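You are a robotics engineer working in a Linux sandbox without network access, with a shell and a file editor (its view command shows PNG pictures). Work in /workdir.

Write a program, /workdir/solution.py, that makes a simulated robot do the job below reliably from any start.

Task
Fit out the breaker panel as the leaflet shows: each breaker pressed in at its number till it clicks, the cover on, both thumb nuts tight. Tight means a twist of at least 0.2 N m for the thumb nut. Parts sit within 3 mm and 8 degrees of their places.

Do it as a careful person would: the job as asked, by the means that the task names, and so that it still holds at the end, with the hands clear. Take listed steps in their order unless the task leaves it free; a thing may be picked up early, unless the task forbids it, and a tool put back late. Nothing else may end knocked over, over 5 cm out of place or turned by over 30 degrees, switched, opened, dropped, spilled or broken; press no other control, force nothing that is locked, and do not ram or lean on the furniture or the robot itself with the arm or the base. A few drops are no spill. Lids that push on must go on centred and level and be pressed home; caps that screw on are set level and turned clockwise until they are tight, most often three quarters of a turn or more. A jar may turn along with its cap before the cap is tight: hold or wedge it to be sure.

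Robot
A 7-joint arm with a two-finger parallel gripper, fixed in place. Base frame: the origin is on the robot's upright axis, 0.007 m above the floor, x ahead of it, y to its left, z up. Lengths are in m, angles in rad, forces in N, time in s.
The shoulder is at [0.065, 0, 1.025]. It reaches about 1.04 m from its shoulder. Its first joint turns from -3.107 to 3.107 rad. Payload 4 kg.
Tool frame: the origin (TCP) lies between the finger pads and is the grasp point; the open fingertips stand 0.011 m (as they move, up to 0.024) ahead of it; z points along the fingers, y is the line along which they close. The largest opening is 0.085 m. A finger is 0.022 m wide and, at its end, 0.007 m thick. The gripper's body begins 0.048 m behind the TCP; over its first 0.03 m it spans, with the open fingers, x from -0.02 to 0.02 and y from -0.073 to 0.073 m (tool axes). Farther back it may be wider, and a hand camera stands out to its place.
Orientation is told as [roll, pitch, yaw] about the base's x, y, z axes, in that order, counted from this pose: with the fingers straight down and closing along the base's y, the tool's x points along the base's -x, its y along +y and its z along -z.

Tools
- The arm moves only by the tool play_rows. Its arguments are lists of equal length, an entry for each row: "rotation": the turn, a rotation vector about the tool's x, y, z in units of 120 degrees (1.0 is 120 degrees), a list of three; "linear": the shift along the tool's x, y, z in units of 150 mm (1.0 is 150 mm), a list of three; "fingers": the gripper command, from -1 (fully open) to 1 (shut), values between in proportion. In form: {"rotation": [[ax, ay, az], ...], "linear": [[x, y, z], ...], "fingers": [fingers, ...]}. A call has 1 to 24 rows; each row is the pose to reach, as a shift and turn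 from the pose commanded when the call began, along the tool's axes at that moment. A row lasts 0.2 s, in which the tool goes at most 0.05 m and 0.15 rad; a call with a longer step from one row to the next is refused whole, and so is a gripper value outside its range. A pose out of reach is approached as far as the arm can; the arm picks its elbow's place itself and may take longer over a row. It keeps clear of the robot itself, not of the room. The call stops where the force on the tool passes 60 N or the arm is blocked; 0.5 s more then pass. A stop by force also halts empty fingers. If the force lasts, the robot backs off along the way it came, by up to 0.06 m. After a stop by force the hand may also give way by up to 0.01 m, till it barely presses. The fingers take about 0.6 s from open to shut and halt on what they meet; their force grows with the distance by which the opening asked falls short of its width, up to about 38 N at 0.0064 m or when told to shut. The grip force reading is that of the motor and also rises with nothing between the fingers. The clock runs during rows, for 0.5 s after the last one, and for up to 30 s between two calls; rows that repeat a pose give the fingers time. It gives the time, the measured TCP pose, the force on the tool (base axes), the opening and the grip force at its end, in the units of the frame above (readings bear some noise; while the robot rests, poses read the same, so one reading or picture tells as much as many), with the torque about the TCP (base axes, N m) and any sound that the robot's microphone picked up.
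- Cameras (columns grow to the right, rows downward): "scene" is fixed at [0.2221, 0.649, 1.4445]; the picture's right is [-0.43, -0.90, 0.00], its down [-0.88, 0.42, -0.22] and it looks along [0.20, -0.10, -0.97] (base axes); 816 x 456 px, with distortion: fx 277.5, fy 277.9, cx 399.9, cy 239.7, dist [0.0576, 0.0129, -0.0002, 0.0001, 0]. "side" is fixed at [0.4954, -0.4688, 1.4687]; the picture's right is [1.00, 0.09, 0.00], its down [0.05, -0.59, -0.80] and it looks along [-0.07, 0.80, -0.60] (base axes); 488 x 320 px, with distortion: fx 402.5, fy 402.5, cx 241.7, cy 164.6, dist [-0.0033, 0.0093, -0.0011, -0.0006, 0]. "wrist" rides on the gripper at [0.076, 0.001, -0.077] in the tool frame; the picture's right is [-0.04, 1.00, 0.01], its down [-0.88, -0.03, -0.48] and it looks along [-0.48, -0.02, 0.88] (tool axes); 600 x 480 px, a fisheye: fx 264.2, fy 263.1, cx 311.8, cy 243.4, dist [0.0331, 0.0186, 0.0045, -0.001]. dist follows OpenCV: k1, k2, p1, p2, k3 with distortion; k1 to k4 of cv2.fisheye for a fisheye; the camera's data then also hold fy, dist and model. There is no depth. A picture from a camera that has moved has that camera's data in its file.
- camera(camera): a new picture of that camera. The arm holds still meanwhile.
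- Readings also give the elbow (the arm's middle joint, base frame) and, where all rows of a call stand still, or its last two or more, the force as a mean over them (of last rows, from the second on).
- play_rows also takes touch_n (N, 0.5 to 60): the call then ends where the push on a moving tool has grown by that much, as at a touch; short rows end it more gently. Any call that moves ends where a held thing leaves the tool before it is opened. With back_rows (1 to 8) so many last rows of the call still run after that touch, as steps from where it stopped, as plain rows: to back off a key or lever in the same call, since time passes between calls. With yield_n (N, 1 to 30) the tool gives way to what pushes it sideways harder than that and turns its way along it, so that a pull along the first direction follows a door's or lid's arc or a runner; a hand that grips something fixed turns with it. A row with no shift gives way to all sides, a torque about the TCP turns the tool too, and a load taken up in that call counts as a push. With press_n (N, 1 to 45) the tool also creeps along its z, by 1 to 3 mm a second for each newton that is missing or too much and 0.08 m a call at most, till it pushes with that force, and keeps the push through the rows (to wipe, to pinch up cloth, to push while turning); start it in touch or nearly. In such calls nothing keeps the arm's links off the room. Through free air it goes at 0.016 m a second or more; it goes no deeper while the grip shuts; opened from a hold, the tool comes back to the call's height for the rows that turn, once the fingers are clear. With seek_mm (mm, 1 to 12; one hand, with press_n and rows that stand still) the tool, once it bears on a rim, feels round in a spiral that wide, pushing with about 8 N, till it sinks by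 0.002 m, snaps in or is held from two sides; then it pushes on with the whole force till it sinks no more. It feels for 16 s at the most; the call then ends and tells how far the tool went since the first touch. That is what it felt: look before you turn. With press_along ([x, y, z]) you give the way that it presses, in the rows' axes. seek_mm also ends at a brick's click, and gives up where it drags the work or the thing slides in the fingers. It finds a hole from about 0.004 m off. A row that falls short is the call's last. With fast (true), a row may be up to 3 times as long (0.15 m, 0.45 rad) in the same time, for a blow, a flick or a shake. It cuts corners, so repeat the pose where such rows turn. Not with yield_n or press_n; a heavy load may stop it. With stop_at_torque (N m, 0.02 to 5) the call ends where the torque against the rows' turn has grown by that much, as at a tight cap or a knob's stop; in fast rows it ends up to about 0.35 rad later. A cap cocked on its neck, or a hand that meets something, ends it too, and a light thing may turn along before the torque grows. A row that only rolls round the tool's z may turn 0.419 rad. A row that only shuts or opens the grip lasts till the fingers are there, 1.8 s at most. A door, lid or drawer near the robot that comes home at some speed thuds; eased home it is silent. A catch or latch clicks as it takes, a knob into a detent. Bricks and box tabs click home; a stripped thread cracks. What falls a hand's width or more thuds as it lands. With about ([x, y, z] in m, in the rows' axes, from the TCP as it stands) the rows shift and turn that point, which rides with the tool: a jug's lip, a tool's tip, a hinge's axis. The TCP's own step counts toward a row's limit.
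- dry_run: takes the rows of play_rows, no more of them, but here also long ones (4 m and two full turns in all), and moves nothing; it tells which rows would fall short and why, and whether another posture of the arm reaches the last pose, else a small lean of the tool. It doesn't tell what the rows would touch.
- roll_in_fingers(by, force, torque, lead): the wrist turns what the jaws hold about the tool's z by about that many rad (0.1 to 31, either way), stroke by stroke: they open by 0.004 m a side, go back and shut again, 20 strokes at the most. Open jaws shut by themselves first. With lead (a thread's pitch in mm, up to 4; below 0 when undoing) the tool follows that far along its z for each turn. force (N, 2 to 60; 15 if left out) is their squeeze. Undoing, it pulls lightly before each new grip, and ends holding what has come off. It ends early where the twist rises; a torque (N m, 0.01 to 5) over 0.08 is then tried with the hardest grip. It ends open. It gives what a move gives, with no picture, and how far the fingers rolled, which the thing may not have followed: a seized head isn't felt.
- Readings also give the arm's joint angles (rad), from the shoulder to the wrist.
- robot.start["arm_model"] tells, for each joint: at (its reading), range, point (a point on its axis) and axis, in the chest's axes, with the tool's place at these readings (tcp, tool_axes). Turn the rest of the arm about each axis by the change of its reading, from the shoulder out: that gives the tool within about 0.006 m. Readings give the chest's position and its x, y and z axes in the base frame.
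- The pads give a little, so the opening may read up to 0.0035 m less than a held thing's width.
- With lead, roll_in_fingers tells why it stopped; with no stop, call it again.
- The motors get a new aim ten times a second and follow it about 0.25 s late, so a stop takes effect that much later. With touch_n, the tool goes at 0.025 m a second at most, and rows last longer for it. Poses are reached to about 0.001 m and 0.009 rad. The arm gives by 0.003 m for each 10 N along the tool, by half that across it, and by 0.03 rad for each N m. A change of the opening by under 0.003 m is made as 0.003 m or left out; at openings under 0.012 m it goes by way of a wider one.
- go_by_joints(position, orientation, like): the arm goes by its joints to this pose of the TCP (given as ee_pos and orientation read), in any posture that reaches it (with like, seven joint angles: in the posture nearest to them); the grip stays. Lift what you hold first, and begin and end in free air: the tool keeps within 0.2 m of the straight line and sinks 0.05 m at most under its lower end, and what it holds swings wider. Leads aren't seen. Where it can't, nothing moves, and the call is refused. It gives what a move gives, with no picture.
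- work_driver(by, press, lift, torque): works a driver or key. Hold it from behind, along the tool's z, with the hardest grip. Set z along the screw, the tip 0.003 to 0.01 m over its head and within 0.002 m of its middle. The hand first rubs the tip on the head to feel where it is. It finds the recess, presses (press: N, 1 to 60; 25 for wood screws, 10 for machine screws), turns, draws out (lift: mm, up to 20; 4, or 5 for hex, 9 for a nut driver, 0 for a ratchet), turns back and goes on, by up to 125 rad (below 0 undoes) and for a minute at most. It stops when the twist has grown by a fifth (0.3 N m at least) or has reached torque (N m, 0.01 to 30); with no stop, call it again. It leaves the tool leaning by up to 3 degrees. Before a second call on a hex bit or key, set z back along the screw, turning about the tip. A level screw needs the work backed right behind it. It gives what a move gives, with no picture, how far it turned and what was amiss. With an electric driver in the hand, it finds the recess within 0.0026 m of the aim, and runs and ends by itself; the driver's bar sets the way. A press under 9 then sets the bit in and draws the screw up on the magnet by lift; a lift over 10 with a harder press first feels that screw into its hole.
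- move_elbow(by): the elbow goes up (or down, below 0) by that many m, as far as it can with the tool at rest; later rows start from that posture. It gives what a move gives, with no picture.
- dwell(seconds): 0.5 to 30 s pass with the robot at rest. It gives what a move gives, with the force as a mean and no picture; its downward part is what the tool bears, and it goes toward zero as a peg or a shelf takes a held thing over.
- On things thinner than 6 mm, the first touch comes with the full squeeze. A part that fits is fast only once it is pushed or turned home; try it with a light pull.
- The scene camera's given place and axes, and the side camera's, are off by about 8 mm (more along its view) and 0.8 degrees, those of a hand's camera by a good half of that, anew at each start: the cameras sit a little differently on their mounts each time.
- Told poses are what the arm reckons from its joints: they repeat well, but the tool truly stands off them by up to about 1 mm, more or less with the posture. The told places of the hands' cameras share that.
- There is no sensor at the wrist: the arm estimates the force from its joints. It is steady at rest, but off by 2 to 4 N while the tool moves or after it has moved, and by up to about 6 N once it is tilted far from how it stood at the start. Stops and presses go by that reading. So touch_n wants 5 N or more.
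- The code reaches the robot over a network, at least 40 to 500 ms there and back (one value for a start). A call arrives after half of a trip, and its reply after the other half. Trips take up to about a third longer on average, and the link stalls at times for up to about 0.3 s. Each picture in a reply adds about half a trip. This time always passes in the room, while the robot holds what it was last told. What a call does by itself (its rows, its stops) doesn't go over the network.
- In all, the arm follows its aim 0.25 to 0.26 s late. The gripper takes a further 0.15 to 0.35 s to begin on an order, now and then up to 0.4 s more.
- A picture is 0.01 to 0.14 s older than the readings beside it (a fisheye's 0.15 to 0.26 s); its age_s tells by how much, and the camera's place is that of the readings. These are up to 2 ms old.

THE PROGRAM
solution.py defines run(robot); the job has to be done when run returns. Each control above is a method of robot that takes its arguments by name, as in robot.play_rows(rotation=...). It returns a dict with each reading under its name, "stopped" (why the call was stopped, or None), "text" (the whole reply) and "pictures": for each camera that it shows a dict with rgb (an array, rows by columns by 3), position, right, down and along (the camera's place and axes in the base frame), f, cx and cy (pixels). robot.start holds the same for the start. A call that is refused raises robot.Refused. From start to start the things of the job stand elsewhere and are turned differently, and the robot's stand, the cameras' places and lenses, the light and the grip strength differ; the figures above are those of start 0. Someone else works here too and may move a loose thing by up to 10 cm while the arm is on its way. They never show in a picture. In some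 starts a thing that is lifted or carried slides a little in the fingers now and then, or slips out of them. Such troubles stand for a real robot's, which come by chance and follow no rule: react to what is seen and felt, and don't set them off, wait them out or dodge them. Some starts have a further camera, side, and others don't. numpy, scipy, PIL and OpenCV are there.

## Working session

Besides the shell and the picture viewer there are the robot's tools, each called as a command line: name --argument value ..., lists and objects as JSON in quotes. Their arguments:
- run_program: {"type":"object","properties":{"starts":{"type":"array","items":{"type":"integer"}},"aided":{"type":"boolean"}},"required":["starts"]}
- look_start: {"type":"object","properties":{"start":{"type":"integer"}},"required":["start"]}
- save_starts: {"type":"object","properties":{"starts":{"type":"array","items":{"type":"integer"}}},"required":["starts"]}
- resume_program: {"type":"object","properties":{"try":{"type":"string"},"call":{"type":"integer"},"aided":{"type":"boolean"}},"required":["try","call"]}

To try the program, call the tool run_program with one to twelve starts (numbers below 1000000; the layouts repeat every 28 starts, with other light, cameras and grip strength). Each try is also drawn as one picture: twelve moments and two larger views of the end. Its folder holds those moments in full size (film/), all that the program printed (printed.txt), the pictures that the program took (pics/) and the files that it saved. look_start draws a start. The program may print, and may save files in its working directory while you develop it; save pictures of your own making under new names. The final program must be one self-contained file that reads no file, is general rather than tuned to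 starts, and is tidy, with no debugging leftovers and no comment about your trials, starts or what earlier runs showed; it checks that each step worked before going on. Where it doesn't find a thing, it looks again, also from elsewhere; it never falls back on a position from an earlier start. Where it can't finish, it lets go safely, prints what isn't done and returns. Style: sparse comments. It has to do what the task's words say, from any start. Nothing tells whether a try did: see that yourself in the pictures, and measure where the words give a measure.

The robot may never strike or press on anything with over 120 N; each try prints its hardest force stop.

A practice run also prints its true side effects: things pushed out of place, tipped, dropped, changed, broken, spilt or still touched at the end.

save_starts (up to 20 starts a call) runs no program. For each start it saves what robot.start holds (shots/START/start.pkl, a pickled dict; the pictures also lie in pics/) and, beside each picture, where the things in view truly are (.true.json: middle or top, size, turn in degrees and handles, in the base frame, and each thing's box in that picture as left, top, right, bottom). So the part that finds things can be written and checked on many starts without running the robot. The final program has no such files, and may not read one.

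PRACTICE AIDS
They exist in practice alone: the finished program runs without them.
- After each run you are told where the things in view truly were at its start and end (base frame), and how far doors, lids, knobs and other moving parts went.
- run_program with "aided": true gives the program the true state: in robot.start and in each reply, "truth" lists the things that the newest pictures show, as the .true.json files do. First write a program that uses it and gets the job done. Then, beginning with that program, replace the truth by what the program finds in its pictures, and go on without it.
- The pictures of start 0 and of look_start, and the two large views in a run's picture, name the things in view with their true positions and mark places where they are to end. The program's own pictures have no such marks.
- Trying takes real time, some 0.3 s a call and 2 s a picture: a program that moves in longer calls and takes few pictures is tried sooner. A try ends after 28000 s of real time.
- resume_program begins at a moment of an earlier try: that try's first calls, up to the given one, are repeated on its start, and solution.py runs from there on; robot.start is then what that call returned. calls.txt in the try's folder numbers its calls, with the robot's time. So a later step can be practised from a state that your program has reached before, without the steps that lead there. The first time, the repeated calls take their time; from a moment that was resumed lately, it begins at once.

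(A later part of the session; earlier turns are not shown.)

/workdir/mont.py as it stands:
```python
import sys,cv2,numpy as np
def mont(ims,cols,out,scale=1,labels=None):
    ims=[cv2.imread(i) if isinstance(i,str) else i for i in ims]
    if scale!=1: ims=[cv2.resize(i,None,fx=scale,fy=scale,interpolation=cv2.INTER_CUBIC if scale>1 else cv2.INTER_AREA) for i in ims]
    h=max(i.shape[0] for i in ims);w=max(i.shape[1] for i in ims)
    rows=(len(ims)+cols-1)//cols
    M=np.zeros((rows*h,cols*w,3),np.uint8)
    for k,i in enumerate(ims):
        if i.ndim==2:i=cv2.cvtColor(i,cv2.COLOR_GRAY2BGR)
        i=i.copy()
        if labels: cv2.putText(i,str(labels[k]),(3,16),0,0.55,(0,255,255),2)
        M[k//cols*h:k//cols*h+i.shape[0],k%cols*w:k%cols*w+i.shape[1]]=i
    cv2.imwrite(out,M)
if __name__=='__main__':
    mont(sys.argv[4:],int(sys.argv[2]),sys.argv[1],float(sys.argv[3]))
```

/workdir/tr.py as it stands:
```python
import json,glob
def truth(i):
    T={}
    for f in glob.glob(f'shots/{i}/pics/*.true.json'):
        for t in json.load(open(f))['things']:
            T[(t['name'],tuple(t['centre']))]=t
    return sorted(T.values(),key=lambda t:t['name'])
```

View /workdir/v/a.png

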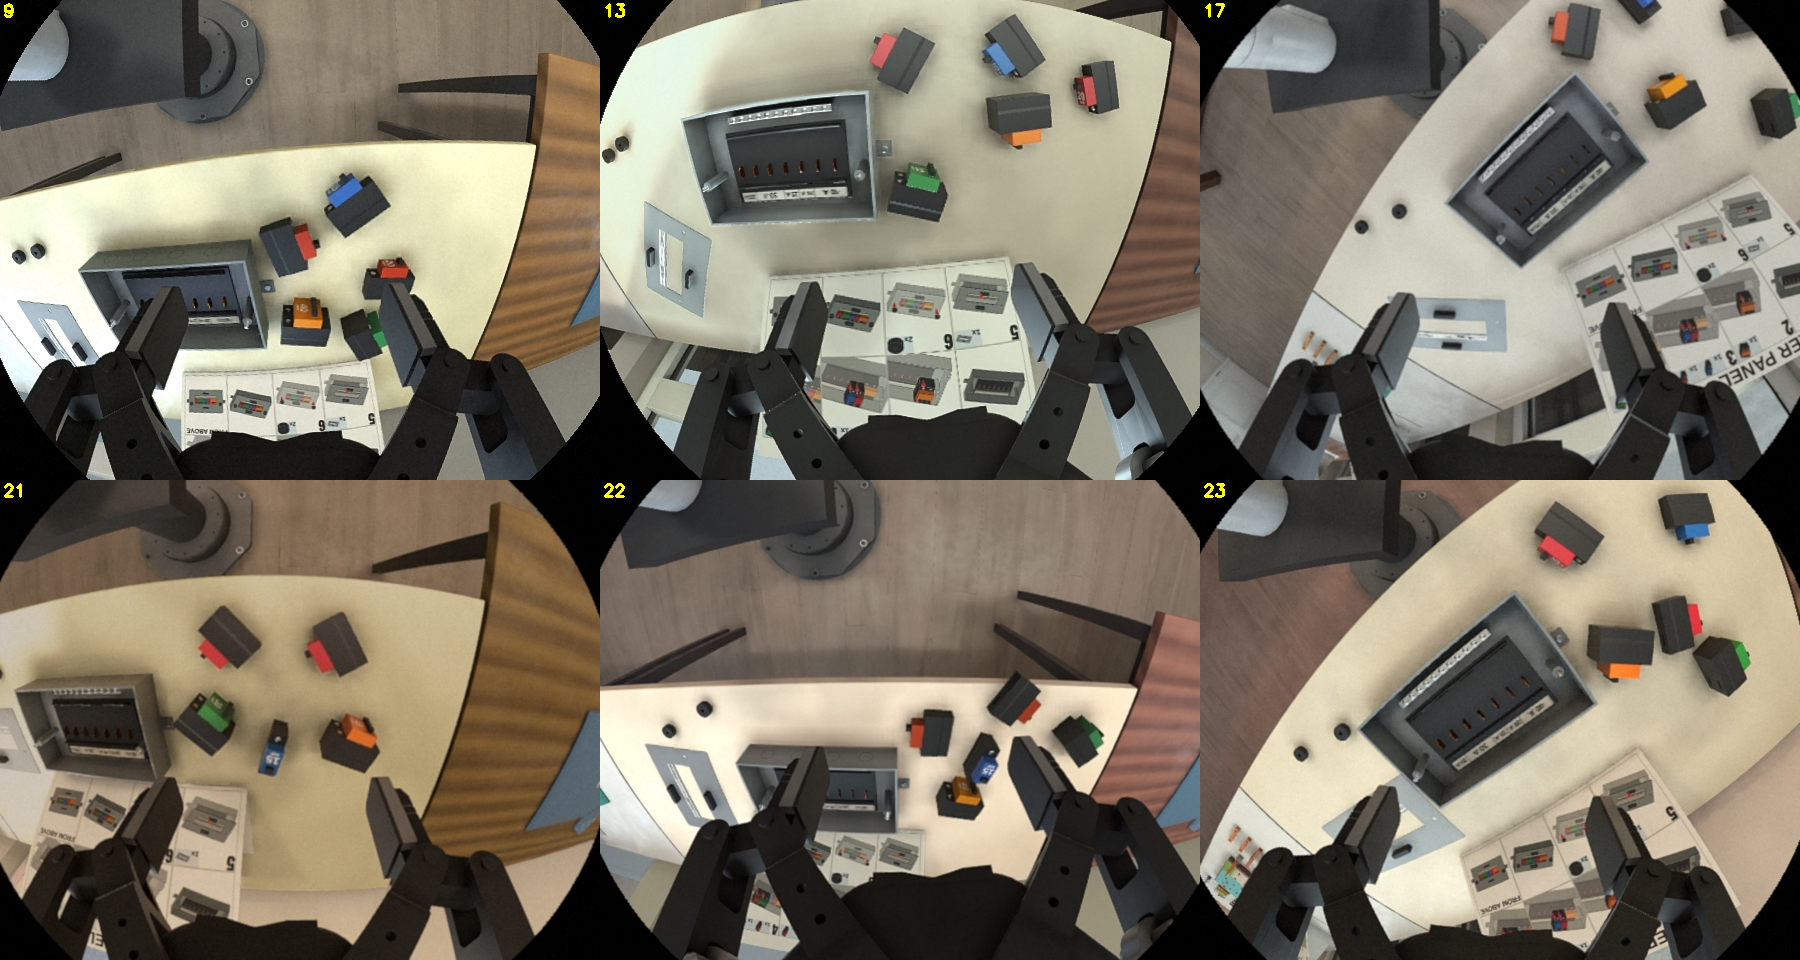

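```bash
cd /workdir && python3 -c "
from tr import *
for i in range(40):
    for t in truth(i):
        if t['name'] not in ('thumb nut','panel cover') and 'amp' not in t['name']: print(i,list({k:v for k,v in t.items() if k!='box'}.values()))
for t in truth(17): print(t)
import collections
print(collections.Counter((t['name'],t['tilt'],round((t['foot_top_z'][1]-t['foot_top_z'][0])/t['size'][1],1)) for i in range(28) for t in truth(i)))
print([ [t['size'][0] for t in truth(i) if t['name']=='panel cover'] for i in range(28)])
print([ truth(i)[0]['foot_top_z'][0] for i in range(40)])
"
```

```text
3 ['leaflet', [0.868, 0.262, 0.865], [0.421, 0.193, 0.266], -87.0, 0, [0.732, 0.998]]
13 ['leaflet', [0.783, 0.207, 0.872], [0.438, 0.201, 0.276], -90.0, 0, [0.734, 1.011]]
23 ['leaflet', [0.657, 0.538, 0.864], [0.412, 0.189, 0.261], -48.0, 0, [0.734, 0.994]]
24 ['leaflet', [0.36, 0.687, 0.883], [0.433, 0.198, 0.273], -47.0, 0, [0.746, 1.019]]
{'name': 'fifteen amp breaker', 'centre': [0.015, 0.52, 0.78], 'size': [0.025, 0.075, 0.071], 'yaw': -43.0, 'tilt': 0, 'foot_top_z': [0.744, 0.815], 'box': [538, 209, 562, 248]}
{'name': 'forty amp breaker', 'centre': [0.157, 0.594, 0.77], 'size': [0.051, 0.075, 0.071], 'yaw': 39.0, 'tilt': 90, 'foot_top_z': [0.744, 0.795], 'box': [498, 278, 546, 318]}
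{'name': 'panel cover', 'centre': [0.672, 0.209, 0.755], 'size': [0.278, 0.177, 0.02], 'yaw': 93.0, 'tilt': 0, 'foot_top_z': [0.744, 0.765], 'box': [147, 216, 287, 373]}
{'name': 'thirty amp breaker', 'centre': [0.132, 0.823, 0.77], 'size': [0.051, 0.075, 0.071], 'yaw': -51.0, 'tilt': 90, 'foot_top_z': [0.744, 0.795], 'box': [584, 360, 640, 416]}
{'name': 'thumb nut', 'centre': [0.375, 0.143, 0.753], 'size': [0.027, 0.027, 0.016], 'yaw': 69.0, 'tilt': 0, 'foot_top_z': [0.744, 0.761], 'box': [313, 182, 326, 196]}
{'name': 'thumb nut', 'centre': [0.409, 0.053, 0.753], 'size': [0.027, 0.027, 0.016], 'yaw': 26.0, 'tilt': 0, 'foot_top_z': [0.744, 0.761], 'box': [280, 162, 293, 174]}
{'name': 'twenty amp breaker', 'centre': [0.075, 0.432, 0.757], 'size': [0.025, 0.075, 0.071], 'yaw': 84.0, 'tilt': 90, 'foot_top_z': [0.744, 0.769], 'box': [482, 198, 524, 237]}
{'name': 'twenty amp breaker', 'centre': [-0.015, 0.721, 0.757], 'size': [0.025, 0.075, 0.071], 'yaw': 24.0, 'tilt': 90, 'foot_top_z': [0.744, 0.769], 'box': [596, 281, 646, 322]}
Counter({('thumb nut', 0, 0.6): 56, ('twenty amp breaker', 90, 0.3): 54, ('forty amp breaker', 90, 0.7): 28, ('panel cover', 0, 0.1): 28, ('thirty amp breaker', 90, 0.7): 27, ('fifteen amp breaker', 90, 0.3): 22, ('fifteen amp breaker', 0, 0.9): 5, ('leaflet', 0, 1.4): 4, ('twenty amp breaker', 0, 1.0): 1, ('fifteen amp breaker', 0, 1.0): 1, ('twenty amp breaker', 0, 0.9): 1, ('thirty amp breaker', 0, 1.0): 1})
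[[0.272], [0.278], [0.26], [0.286], [0.264], [0.287], [0.288], [0.272], [0.266], [0.282], [0.268], [0.283], [0.265], [0.264], [0.27], [0.258], [0.259], [0.278], [0.282], [0.27], [0.274], [0.263], [0.286], [0.29], [0.268], [0.272], [0.285], [0.257]]
[0.733, 0.741, 0.736, 0.732, 0.735, 0.742, 0.748, 0.735, 0.738, 0.735, 0.744, 0.744, 0.748, 0.734, 0.73, 0.736, 0.741, 0.744, 0.737, 0.733, 0.747, 0.748, 0.737, 0.734, 0.746, 0.744, 0.744, 0.733, 0.733, 0.741, 0.736, 0.732, 0.735, 0.742, 0.748, 0.735, 0.738, 0.735, 0.744, 0.744]
```

```bash
cd /workdir && mkdir -p src && cat > src/lib0.py <<'E'
import numpy as np, cv2, pickle
from scipy.spatial.transform import Rotation as Rot
R0=np.diag([-1.,1,-1]); Z=np.array([0,0,1.])
def unit(v): v=np.asarray(v,float); return v/np.linalg.norm(v)
def rv(v): return Rot.from_rotvec(v).as_matrix()
def Rz(a): return rv([0,0,a])
def rpy2R(o): return Rot.from_euler('xyz',o).as_matrix()@R0
def R2rpy(R): return Rot.from_matrix(R@R0).as_euler('xyz')
class Cam:
    def __init__(s,p):
        s.pos=np.array(p['position'],float); R=np.array([p['right'],p['down'],p['along']],float).T
        u,_,vt=np.linalg.svd(R); s.R=u@vt
        s.f=np.array([p['f'],p.get('fy',p['f'])]); s.c=np.array([p['cx'],p['cy']]); s.d=np.array(p.get('dist',[0]*5),float)
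        s.fish=p.get('model')=='fisheye'; s.rgb=p.get('rgb')
        s.K=np.array([[s.f[0],0,s.c[0]],[0,s.f[1],s.c[1]],[0,0,1]])
    def proj(s,P):
        q=(np.asarray(P,float)-s.pos)@s.R
        if s.fish:
            r=np.hypot(q[...,0],q[...,1])+1e-12; t=np.arctan2(r,q[...,2]); t2=t*t; k=s.d
            td=t*(1+t2*(k[0]+t2*(k[1]+t2*(k[2]+t2*k[3]))))
            return q[...,:2]*(td/r)[...,None]*s.f+s.c
        z=np.maximum(q[...,2],1e-3); x=q[...,0]/z; y=q[...,1]/z; r2=x*x+y*y; k=s.d
        g=1+r2*(k[0]+r2*(k[1]+r2*k[4]))
        return np.stack([x*g+2*k[2]*x*y+k[3]*(r2+2*x*x),y*g+k[2]*(r2+2*y*y)+2*k[3]*x*y],-1)*s.f+s.c
    def ray(s,uv):
        uv=np.asarray(uv,float); p=uv.reshape(-1,1,2)
        n=cv2.fisheye.undistortPoints(p,s.K,s.d[:4]) if s.fish else cv2.undistortPoints(p,s.K,s.d)
        d=np.c_[n.reshape(-1,2),np.ones(len(n))]@s.R.T
        return (d/np.linalg.norm(d,axis=1)[:,None]).reshape(uv.shape[:-1]+(3,))
    def plane(s,uv,z):
        d=s.ray(uv); return s.pos+d*((z-s.pos[2])/d[...,2])[...,None]
class Arm:
    def __init__(s,robot):
        s.robot=robot; s.take(robot.start); s.cp,s.cR=s.p.copy(),s.R.copy(); s.fing=-1. if s.r['opening']>0.083 else 1.
        w=robot.start.get('pictures',{}).get('wrist') or robot.camera(camera='wrist')['pictures']['wrist']
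        c=Cam(w); s.camp=s.R.T@(c.pos-s.p); s.camR=s.R.T@c.R
    def take(s,r):
        s.r=r; s.p=np.array(r['ee_pos']); s.R=rpy2R(r['orientation']); s.F=np.array(r['contact_force']); return r
    def rows(s,poses,fing=None,**kw):
        if fing is None: fing=s.fing
        fing=list(np.broadcast_to(fing,len(poses)).astype(float))
        r=s.robot.play_rows(rotation=[(Rot.from_matrix(s.cR.T@R).as_rotvec()/np.radians(120)).tolist() for p,R in poses],
            linear=[(s.cR.T@(p-s.cp)/.15).tolist() for p,R in poses],fingers=[float(f) for f in fing],**kw)
        s.take(r); s.fing=fing[-1]; s.cp,s.cR=np.array(poses[-1][0],float),poses[-1][1]
        if r['stopped'] or 'press_n' in kw or 'yield_n' in kw: s.cp,s.cR=s.p.copy(),s.R.copy()
        return r
    def move(s,p=None,R=None,fing=None,v=0.04,w=0.14,**kw):
        p=s.cp if p is None else np.array(p,float); R=s.cR if R is None else R
        p0,Ra=s.cp.copy(),s.cR.copy(); a=Rot.from_matrix(Ra.T@R).as_rotvec()
        n=int(max(1,np.ceil(np.linalg.norm(p-p0)/v),np.ceil(np.linalg.norm(a)/w)))
        P=[(p0+(p-p0)*k/n,Ra@rv(a*k/n)) for k in range(1,n+1)]
        for i in range(0,n,24):
            r=s.rows(P[i:i+24],fing,**kw)
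            if r['stopped']: print('STOP',r['stopped']); break
        return r
    def campose(s,pos,along,down):
        z=unit(along); x=unit(np.cross(down,z)); Rc=np.array([x,np.cross(z,x),z]).T
        R=Rc@s.camR.T
        return np.array(pos)-R@s.camp,R
    def pic(s,c='wrist'): return Cam(s.robot.camera(camera=c)['pictures'][c])
E
cat > dev.py <<'E'
import sys,json,glob,os
sys.path.insert(0,'/workdir/src')
from lib0 import *
from mont import mont
from tr import truth
np.set_printoptions(precision=4,suppress=True,linewidth=160)
def load(f):
    f=f.replace('.png','').replace('.json','')
    p=json.load(open(f+'.json')); p['rgb']=cv2.imread(f+'.png')[:,:,::-1].copy(); return Cam(p)
def ortho(c,o,ex,ey,w,h,res):
    u=(np.arange(int(w/res))-int(w/res)/2)*res; v=(np.arange(int(h/res))-int(h/res)/2)*res
    P=np.asarray(o)+u[None,:,None]*np.asarray(ex)-v[:,None,None]*np.asarray(ey)
    m=c.proj(P).astype(np.float32)
    return cv2.remap(c.rgb,m[...,0],m[...,1],cv2.INTER_CUBIC)[:,:,::-1].copy()
E
python3 -c "
from dev import *
c=load('shots/23/pics/000_wrist')
print(c.plane([[315,115],[396,221],[247,325],[159,247]],0.734+0.06))
c=load('shots/17/pics/000_wrist')
print(c.plane([[376,75],[447,160],[321,266],[248,203]],0.744+0.06))
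"
```

```text
[[0.2328 0.4006 0.794 ]
 [0.3562 0.5153 0.794 ]
 [0.5386 0.3182 0.794 ]
 [0.412  0.1931 0.794 ]]
[[0.149  0.4303 0.804 ]
 [0.2581 0.5484 0.804 ]
 [0.4508 0.3659 0.804 ]
 [0.3396 0.2485 0.804 ]]
```

```bash
cd /workdir && cat > src/e1.py <<'E'
def run(robot):
    a=Arm(robot)
    print(robot.start.get('truth'))
    print(a.camp,a.camR)
    pc=np.array([0.299,0.398,0.744]); out=unit([0.109,0.118,0]); rt=np.cross(out,Z)
    def look(pos,tg,down):
        p,R=a.campose(pos,np.array(tg)-pos,down)
        r=a.move(p,R); print(np.round(p,3),r['text'],list(r),list(r.get('pictures',{})))
        return a.pic()
    look(pc+[0,0,.4],pc,out)
    look(pc+[0,0,.22],pc,out)
    look(pc+[0,0,.2]-.08*out,pc,out)
    look(pc+[0,0,.2]+.08*out,pc,out)
    look(pc+[0,0,.2]+.09*rt,pc,out)
    look(pc+[0,0,.2]-.09*rt,pc,out)
    lf=pc+.29*out+[0,0,.13]
    look(pc+[0,0,.33],lf,out+Z)
    b=np.array([0.015,0.52,0.78])
    look(b+[0,0,.3],b,out)
    look(b+[0,0,.17],b,out)
    look(b+[0,0,.15]+.1*rt,b,out)
    look(b+[0,0,.15]-.1*rt,b,out)
    b=np.array([0.132,0.823,0.77])
    look(b+[0,0,.22]-.1*out,b,out)
    look(b+[0,0,.16],b,out)
    b=np.array([0.157,0.594,0.77])
    look(b+[0,0,.16],b,out)
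    look(pc+[0,0,.45],pc,out)
    b=np.array([0.672,0.209,0.75])
    look(b+[0,0,.35],b,out)
    look(b+[0,0,.17],b,out)
    b=np.array([0.375,0.143,0.75])
    look(b+[0,0,.2],b,out)
    look(b+[0,0,.13]-.05*out,b,out)
E
cat src/lib0.py src/e1.py > solution.py
```

```text
(no output)
```

run_program --starts '[17]' --aided true

```text
start 17: the program ran to its end; ended at 41 s after 38 calls; force stops 0; side effects: none; picture: runs/004_start17/film.png
truly, at the start (base frame, m): panel cover middle [0.672, 0.209, 0.755], turned 93.0 degrees; forty amp breaker middle [0.157, 0.594, 0.77], turned 39.0 degrees; twenty amp breaker middle [0.075, 0.432, 0.757], turned 84.0 degrees; fifteen amp breaker middle [0.015, 0.52, 0.78], turned -43.0 degrees; thirty amp breaker middle [0.132, 0.823, 0.77], turned -51.0 degrees; twenty amp breaker middle [-0.015, 0.721, 0.757], turned 24.0 degrees; thumb nut middle [0.375, 0.143, 0.753], turned 69.0 degrees; thumb nut middle [0.409, 0.053, 0.753], turned 26.0 degrees
truly, at the end (base frame, m): panel cover middle [0.672, 0.209, 0.755], turned 93.0 degrees; forty amp breaker middle [0.157, 0.594, 0.77], turned 39.0 degrees; twenty amp breaker middle [0.075, 0.432, 0.757], turned 84.0 degrees; fifteen amp breaker middle [0.015, 0.52, 0.78], turned -43.0 degrees; thirty amp breaker middle [0.132, 0.823, 0.77], turned -51.0 degrees; twenty amp breaker middle [-0.015, 0.721, 0.757], turned 24.0 degrees; thumb nut middle [0.375, 0.143, 0.753], turned 69.0 degrees; thumb nut middle [0.409, 0.053, 0.753], turned 26.0 degrees
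force: [0.3, -0.2, 2.4]
ft_torque: [0.29, -0.04, -0.14]
opening: 0.0851
gripper_force: 0.1
joint angles: [1.033, 0.145, -0.803, 1.484, 0.002, 1.967, 1.899]
elbow: [0.095, 0.0451, 1.4419]
out of reach, approached as far as the arm can: row 1 (row 1: the arm would meet the robot's body; short by 0.033 m and 0.0 rad)
joints allow a turn about the tool's z of: [0.0, 0.0]
chest position: [-0.0, 0.0002, 1.0249]
chest axes: [[1.0, 0.0, 0.0], [0.0, 1.0, 0.0], [0.0, 0.0, 1.0]] ['stopped', 'text', 'clock', 'ee_pos', 'orientation', 'contact_force', 'ft_torque', 'opening', 'gripper_force', 'joint angles', 'elbow', 'out of reach, approached as far as the arm can', "joints allow a turn about the tool's z of", 'chest position', 'chest axes', 'truth', 'pictures'] []
[0.394 0.174 0.842] clock: 39.1
ee_pos: [0.0108, 0.2201, 1.156]
orientation: [-0.358, 0.227, 0.569]
contact_force: [0.2, -0.1, 2.3]
ft_torque: [0.27, -0.05, -0.14]
opening: 0.0851
gripper_force: 0.0
joint angles: [1.033, 0.145, -0.803, 1.484, 0.002, 1.967, 1.899]
elbow: [0.095, 0.0451, 1.4419]
out of reach, approached as far as the arm can: row 1 (row 1: the arm would meet the robot's body; short by 0.038 m and 0.0 rad)
joints allow a turn about the tool's z of: [0.0, 0.0]
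chest position: [-0.0, 0.0002, 1.0249]
chest axes: [[1.0, 0.0, 0.0], [0.0, 1.0, 0.0], [0.0, 0.0, 1.0]] ['stopped', 'text', 'clock', 'ee_pos', 'orientation', 'contact_force', 'ft_torque', 'opening', 'gripper_force', 'joint angles', 'elbow', 'out of reach, approached as far as the arm can', "joints allow a turn about the tool's z of", 'chest position', 'chest axes', 'truth', 'pictures'] []
[0.384 0.164 0.792] clock: 40.3
ee_pos: [0.0108, 0.2201, 1.156]
orientation: [-0.358, 0.227, 0.569]
contact_force: [0.3, 0.0, 2.4]
ft_torque: [0.26, -0.04, -0.14]
opening: 0.0851
gripper_force: 0.0
joint angles: [1.033, 0.145, -0.803, 1.484, 0.002, 1.967, 1.899]
elbow: [0.095, 0.0451, 1.4419]
out of reach, approached as far as the arm can: row 1 (row 1: the arm would meet the robot's body; short by 0.017 m and 0.122 rad)
joints allow a turn about the tool's z of: [0.0, 0.0]
chest position: [-0.0, 0.0002, 1.0249]
chest axes: [[1.0, 0.0, 0.0], [0.0, 1.0, 0.0], [0.0, 0.0, 1.0]] ['stopped', 'text', 'clock', 'ee_pos', 'orientation', 'contact_force', 'ft_torque', 'opening', 'gripper_force', 'joint angles', 'elbow', 'out of reach, approached as far as the arm can', "joints allow a turn about the tool's z of", 'chest position', 'chest axes', 'truth', 'pictures'] []
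```

```bash
cd /workdir && ls runs/004_start17 runs/004_start17/*/; cat runs/004_start17/calls.txt | cut -c1-150; grep -v '^chest\|^opening\|^gripper\|^elbow' runs/004_start17/printed.txt | cut -c1-250 | head -120
```

```text
runs/004_start17:
calls.txt
film
film.png
pics
printed.txt
solution.py

runs/004_start17/film/:
00_0s.png
01_6s.png
02_6s.png
03_13s.png
04_18s.png
05_18s.png
06_25s.png
07_25s.png
08_31s.png
09_37s.png
10_37s.png
11_41s.png

runs/004_start17/pics/:
000_scene.json
000_scene.png
000_side.json
000_side.png
000_wrist.json
000_wrist.png
002_wrist.json
002_wrist.png
004_wrist.json
004_wrist.png
007_wrist.json
007_wrist.png
009_wrist.json
009_wrist.png
011_wrist.json
011_wrist.png
014_wrist.json
014_wrist.png
016_wrist.json
016_wrist.png
019_wrist.json
019_wrist.png
021_wrist.json
021_wrist.png
023_wrist.json
023_wrist.png
026_wrist.json
026_wrist.png
028_wrist.json
028_wrist.png
030_wrist.json
030_wrist.png
033_wrist.json
033_wrist.png
035_wrist.json
035_wrist.png
038_wrist.json
038_wrist.png
040_wrist.json
040_wrist.png
042_wrist.json
042_wrist.png
044_wrist.json
044_wrist.png
1 2.2 s play_rows
2 2.4 s camera
3 4.2 s play_rows
4 4.4 s camera
5 5.8 s play_rows
6 6.1 s camera
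7 8.4 s play_rows
8 8.6 s camera
9 10.5 s play_rows
10 10.7 s camera
11 12.9 s play_rows
12 13.1 s camera
13 15.5 s play_rows
14 15.8 s camera
15 18.4 s play_rows
16 18.6 s camera
17 20.2 s play_rows
18 20.4 s camera
19 22.2 s play_rows
20 22.4 s camera
21 25.4 s play_rows
22 25.6 s camera
23 27.2 s play_rows
24 27.4 s camera
25 28.4 s play_rows
26 28.6 s camera
27 31.4 s play_rows
28 31.6 s camera
29 35.4 s play_rows
30 35.6 s camera
31 36.6 s play_rows
32 36.8 s camera
33 37.9 s play_rows
34 38.0 s camera
35 39.1 s play_rows
36 39.2 s camera
37 40.3 s play_rows
38 40.5 s camera
[{'name': 'panel cover', 'centre': [0.672, 0.209, 0.755], 'size': [0.278, 0.177, 0.02], 'yaw': 93.0, 'tilt': 0, 'foot_top_z': [0.744, 0.765]}, {'name': 'forty amp breaker', 'centre': [0.157, 0.594, 0.77], 'size': [0.051, 0.075, 0.071], 'yaw': 39.0, '
[ 0.0828 -0.0026 -0.0775] [[ 0.00422709 -0.87482961 -0.4844123 ]
 [ 0.99800975  0.0341695  -0.05299992]
 [ 0.06291803 -0.48322416  0.87323292]]
[0.318 0.429 1.036] clock: 2.2
ee_pos: [0.3152, 0.4224, 1.0413]
orientation: [0.038, 0.47, 0.749]
contact_force: [-0.2, -0.4, 3.7]
ft_torque: [0.28, -0.27, -0.23]
joint angles: [0.855, 0.857, -0.288, 0.691, 0.03, 2.051, 2.794]
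out of reach, approached as far as the arm can: row 7 (row 7: joint 6 at its end (1 is at the shoulder); short by 0.008 m and 0.07 rad)
joints allow a turn about the tool's z of: [5.934, -0.349]
[0.318 0.429 0.856] clock: 4.2
ee_pos: [0.3221, 0.4254, 0.8626]
orientation: [0.038, 0.47, 0.749]
contact_force: [0.4, -0.1, 3.6]
ft_torque: [0.27, -0.12, -0.16]
joint angles: [0.813, 0.99, -0.305, 1.012, 0.086, 1.609, 2.822]
joints allow a turn about the tool's z of: [6.283, -0.698]
[0.289 0.397 0.857] clock: 5.8
ee_pos: [0.2916, 0.3951, 0.8608]
orientation: [0.047, 0.086, 0.759]
contact_force: [0.7, -0.7, 1.6]
ft_torque: [0.17, 0.04, -0.08]
joint angles: [0.675, 0.67, -0.506, 1.651, 0.283, 0.972, 2.634]
joints allow a turn about the tool's z of: [6.283, -1.047]
[0.343 0.456 0.831] clock: 8.4
ee_pos: [0.3376, 0.441, 0.8417]
orientation: [0.042, 0.696, 0.747]
contact_force: [-0.5, 0.0, 3.1]
ft_torque: [0.27, -0.52, -0.24]
joint angles: [0.869, 1.304, -0.248, 0.475, 0.03, 2.044, 2.859]
out of reach, approached as far as the arm can: row 6 (row 6: joint 6 at its end (1 is at the shoulder); short by 0.017 m and 0.157 rad)
joints allow a turn about the tool's z of: [5.934, -0.175]
[0.352 0.397 0.849] clock: 10.5
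ee_pos: [0.3401, 0.3793, 0.8535]
orientation: [0.477, 0.277, 0.969]
contact_force: [-0.7, -1.1, 3.8]
ft_torque: [0.08, -0.29, -0.22]
joint angles: [0.302, 1.0, -0.789, 1.335, 0.188, 1.307, 3.058]
joints allow a turn about the tool's z of: [6.283, -0.698]
[0.284 0.459 0.843] clock: 12.9
ee_pos: [0.2787, 0.4454, 0.8464]
orientation: [-0.386, 0.271, 0.546]
contact_force: [0.6, 0.1, 2.5]
ft_torque: [0.23, -0.01, -0.13]
joint angles: [1.018, 1.012, -0.438, 1.063, 0.45, 1.611, 2.295]
joints allow a turn about the tool's z of: [6.283, -0.873]
[0.367 0.483 1.042] clock: 15.5
ee_pos: [0.3332, 0.4399, 1.056]
orientation: [0.045, -0.646, 0.775]
contact_force: [0.0, -1.0, -1.0]
ft_torque: [0.09, 0.12, 0.12]
joint angles: [0.578, 0.169, -0.606, 1.887, 0.545, 0.546, 2.398]
joints allow a turn about the tool's z of: [5.76, -1.222]
[0.034 0.551 0.972] clock: 18.4
ee_pos: [0.0163, 0.5377, 0.9498]
orientation: [0.042, 0.319, 0.756]
contact_force: [0.1, 0.6, 2.6]
ft_torque: [0.05, -0.22, -0.08]
joint angles: [1.211, 0.873, -0.709, 1.051, 0.23, 1.508, 2.105]
joints allow a turn about the tool's z of: [5.76, -1.222]
[0.034 0.551 0.842] clock: 20.2
ee_pos: [0.0346, 0.5528, 0.823]
orientation: [0.046, 0.319, 0.757]
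contact_force: [-0.5, -1.4, 2.5]
ft_torque: [0.32, -0.18, -0.06]
joint angles: [1.199, 1.037, -0.646, 1.138, 0.286, 1.274, 2.162]
joints allow a turn about the tool's z of: [5.934, -1.222]
[0.064 0.522 0.844] clock: 22.2
ee_pos: [0.063, 0.5229, 0.8252]
orientation: [0.644, 0.243, 1.04]
contact_force: [-0.5, -1.5, 4.3]
ft_torque: [0.12, -0.39, -0.38]
joint angles: [0.67, 1.107, -0.977, 1.573, 0.216, 0.801, 2.662]
joints allow a turn about the tool's z of: [6.283, -1.047]
[0.005 0.577 0.836] clock: 25.4
ee_pos: [0.0139, 0.5765, 0.8175]
orientation: [-0.442, 0.257, 0.523]
contact_force: [1.7, 0.3, 1.3]
ft_torque: [0.13, 0.14, -0.33]
joint angles: [1.604, 1.414, -0.433, 0.202, 0.38, 2.051, 2.025]
out of reach, approached as far as the arm can: row 9 (row 9: joint 6 at its end (1 is at the shoulder); short by 0.007 m and 0.105 rad)
joints allow a turn about the tool's z of: [5.061, -1.047]
[0.111 0.811 0.907] clock: 27.2
ee_pos: [0.0276, 0.602, 0.8322]
orientation: [-0.363, 0.217, 0.567]
contact_force: [1.0, -1.4, 0.9]
ft_torque: [0.41, 0.05, -0.11]
joint angles: [1.618, 1.419, -0.136, 0.073, 0.133, 2.07, 2.119]
out of reach, approached as far as the arm can: row 1 (row 1: joint 6 at its end (1 is at the shoulder); short by 0.005 m and 0.017 rad)
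joints allow a turn about the tool's z of: [5.061, -0.873]
[0.151 0.854 0.822] clock: 28.4
ee_pos: [0.0281, 0.6013, 0.8305]
orientation: [-0.358, 0.229, 0.569]
contact_force: [-0.9, -0.7, 2.4]
ft_torque: [0.38, -0.2, 0.03]
joint angles: [1.611, 1.41, -0.143, 0.103, 0.129, 2.053, 2.122]
out of reach, approached as far as the arm can: row 1 (row 1: joint 6 at its end (1 is at the shoulder); short by 0.023 m and 0.105 rad)
joints allow a turn about the tool's z of: [5.061, -0.873]
[0.176 0.625 0.822] clock: 31.4
ee_pos: [0.0225, 0.3731, 0.864]
orientation: [-0.356, 0.227, 0.569]
contact_force: [-0.6, -1.3, 0.6]
ft_torque: [0.36, -0.14, -0.07]
joint angles: [1.566, 0.684, -0.136, 1.606, 0.051, 1.276, 2.037]
joints allow a turn about the tool's z of: [2.443, -2.094]
[0.318 0.429 1.086] clock: 35.4
ee_pos: [0.0091, 0.2199, 1.1586]
orientation: [-0.356, 0.225, 0.569]
contact_force: [0.7, -0.8, 2.7]
ft_torque: [0.43, -0.02, -0.16]
joint angles: [1.037, 0.143, -0.805, 1.475, 0.0, 1.974, 1.894]
out of reach, approached as far as the arm can: row 9 (row 9: the arm would meet the robot's body; short by 0.026 m and 0.0 rad)
joints allow a turn about the tool's z of: [0.0, 0.0]
[0.691 0.24  0.992] clock: 36.6
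ee_pos: [0.0094, 0.2203, 1.1584]
orientation: [-0.357, 0.227, 0.569]
contact_force: [0.6, -0.8, 2.9]
ft_torque: [0.44, -0.03, -0.16]
```

View /workdir/runs/004_start17/film.png

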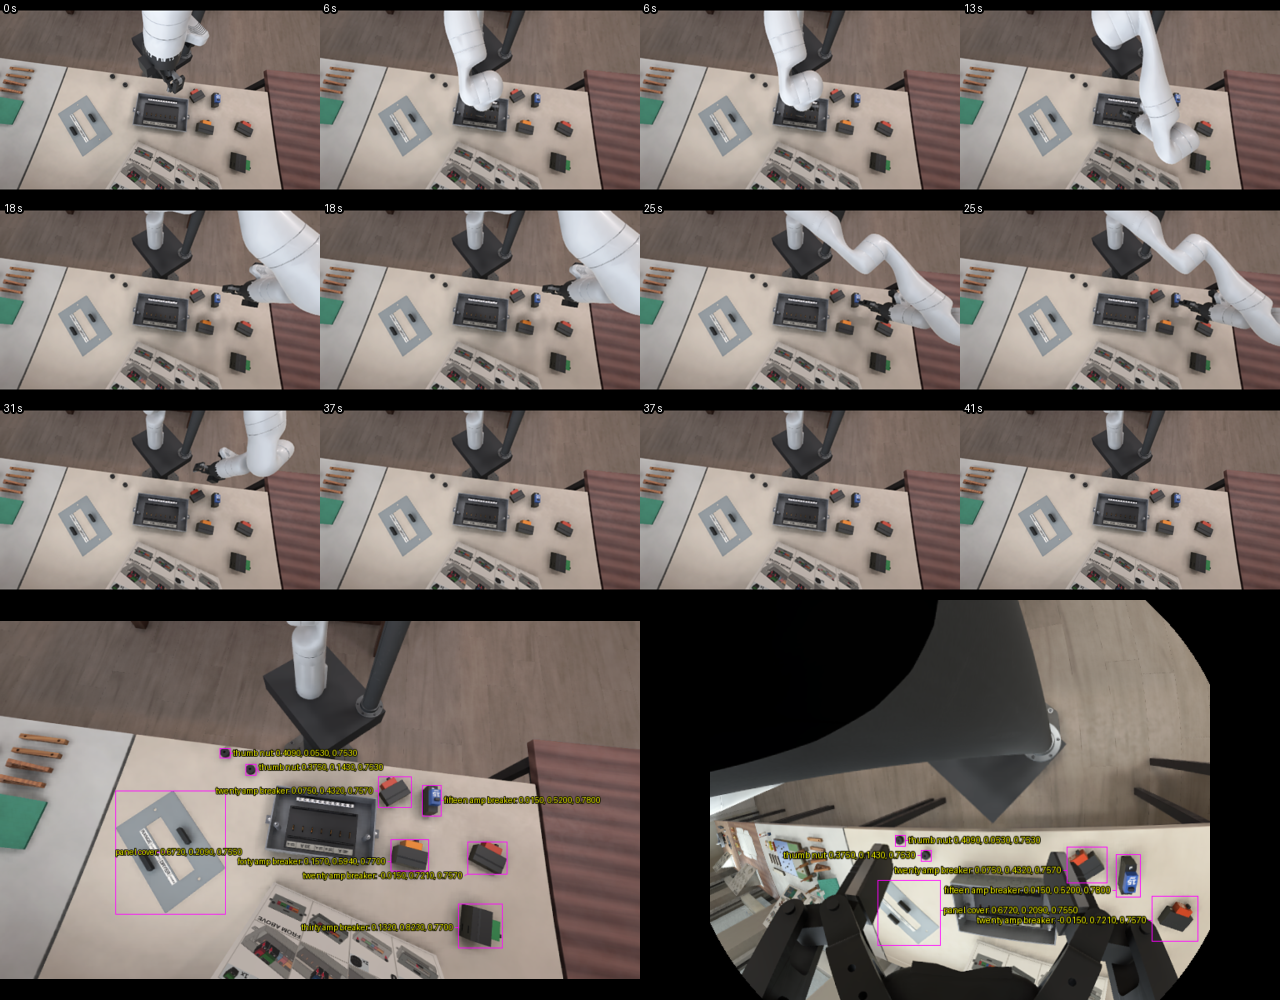

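```bash
cd /workdir && P=runs/004_start17/pics; python3 mont.py v/a.png 3 1 $P/002_wrist.png $P/004_wrist.png $P/007_wrist.png $P/009_wrist.png $P/011_wrist.png $P/014_wrist.png $P/016_wrist.png $P/021_wrist.png $P/023_wrist.png; python3 -c "
import cv2
i=cv2.imread('$P/016_wrist.png')[::-1,::-1]
cv2.imwrite('v/b.png',cv2.resize(i,None,fx=2.5,fy=2.5,interpolation=cv2.INTER_CUBIC))"
```

```text
(no output)
```

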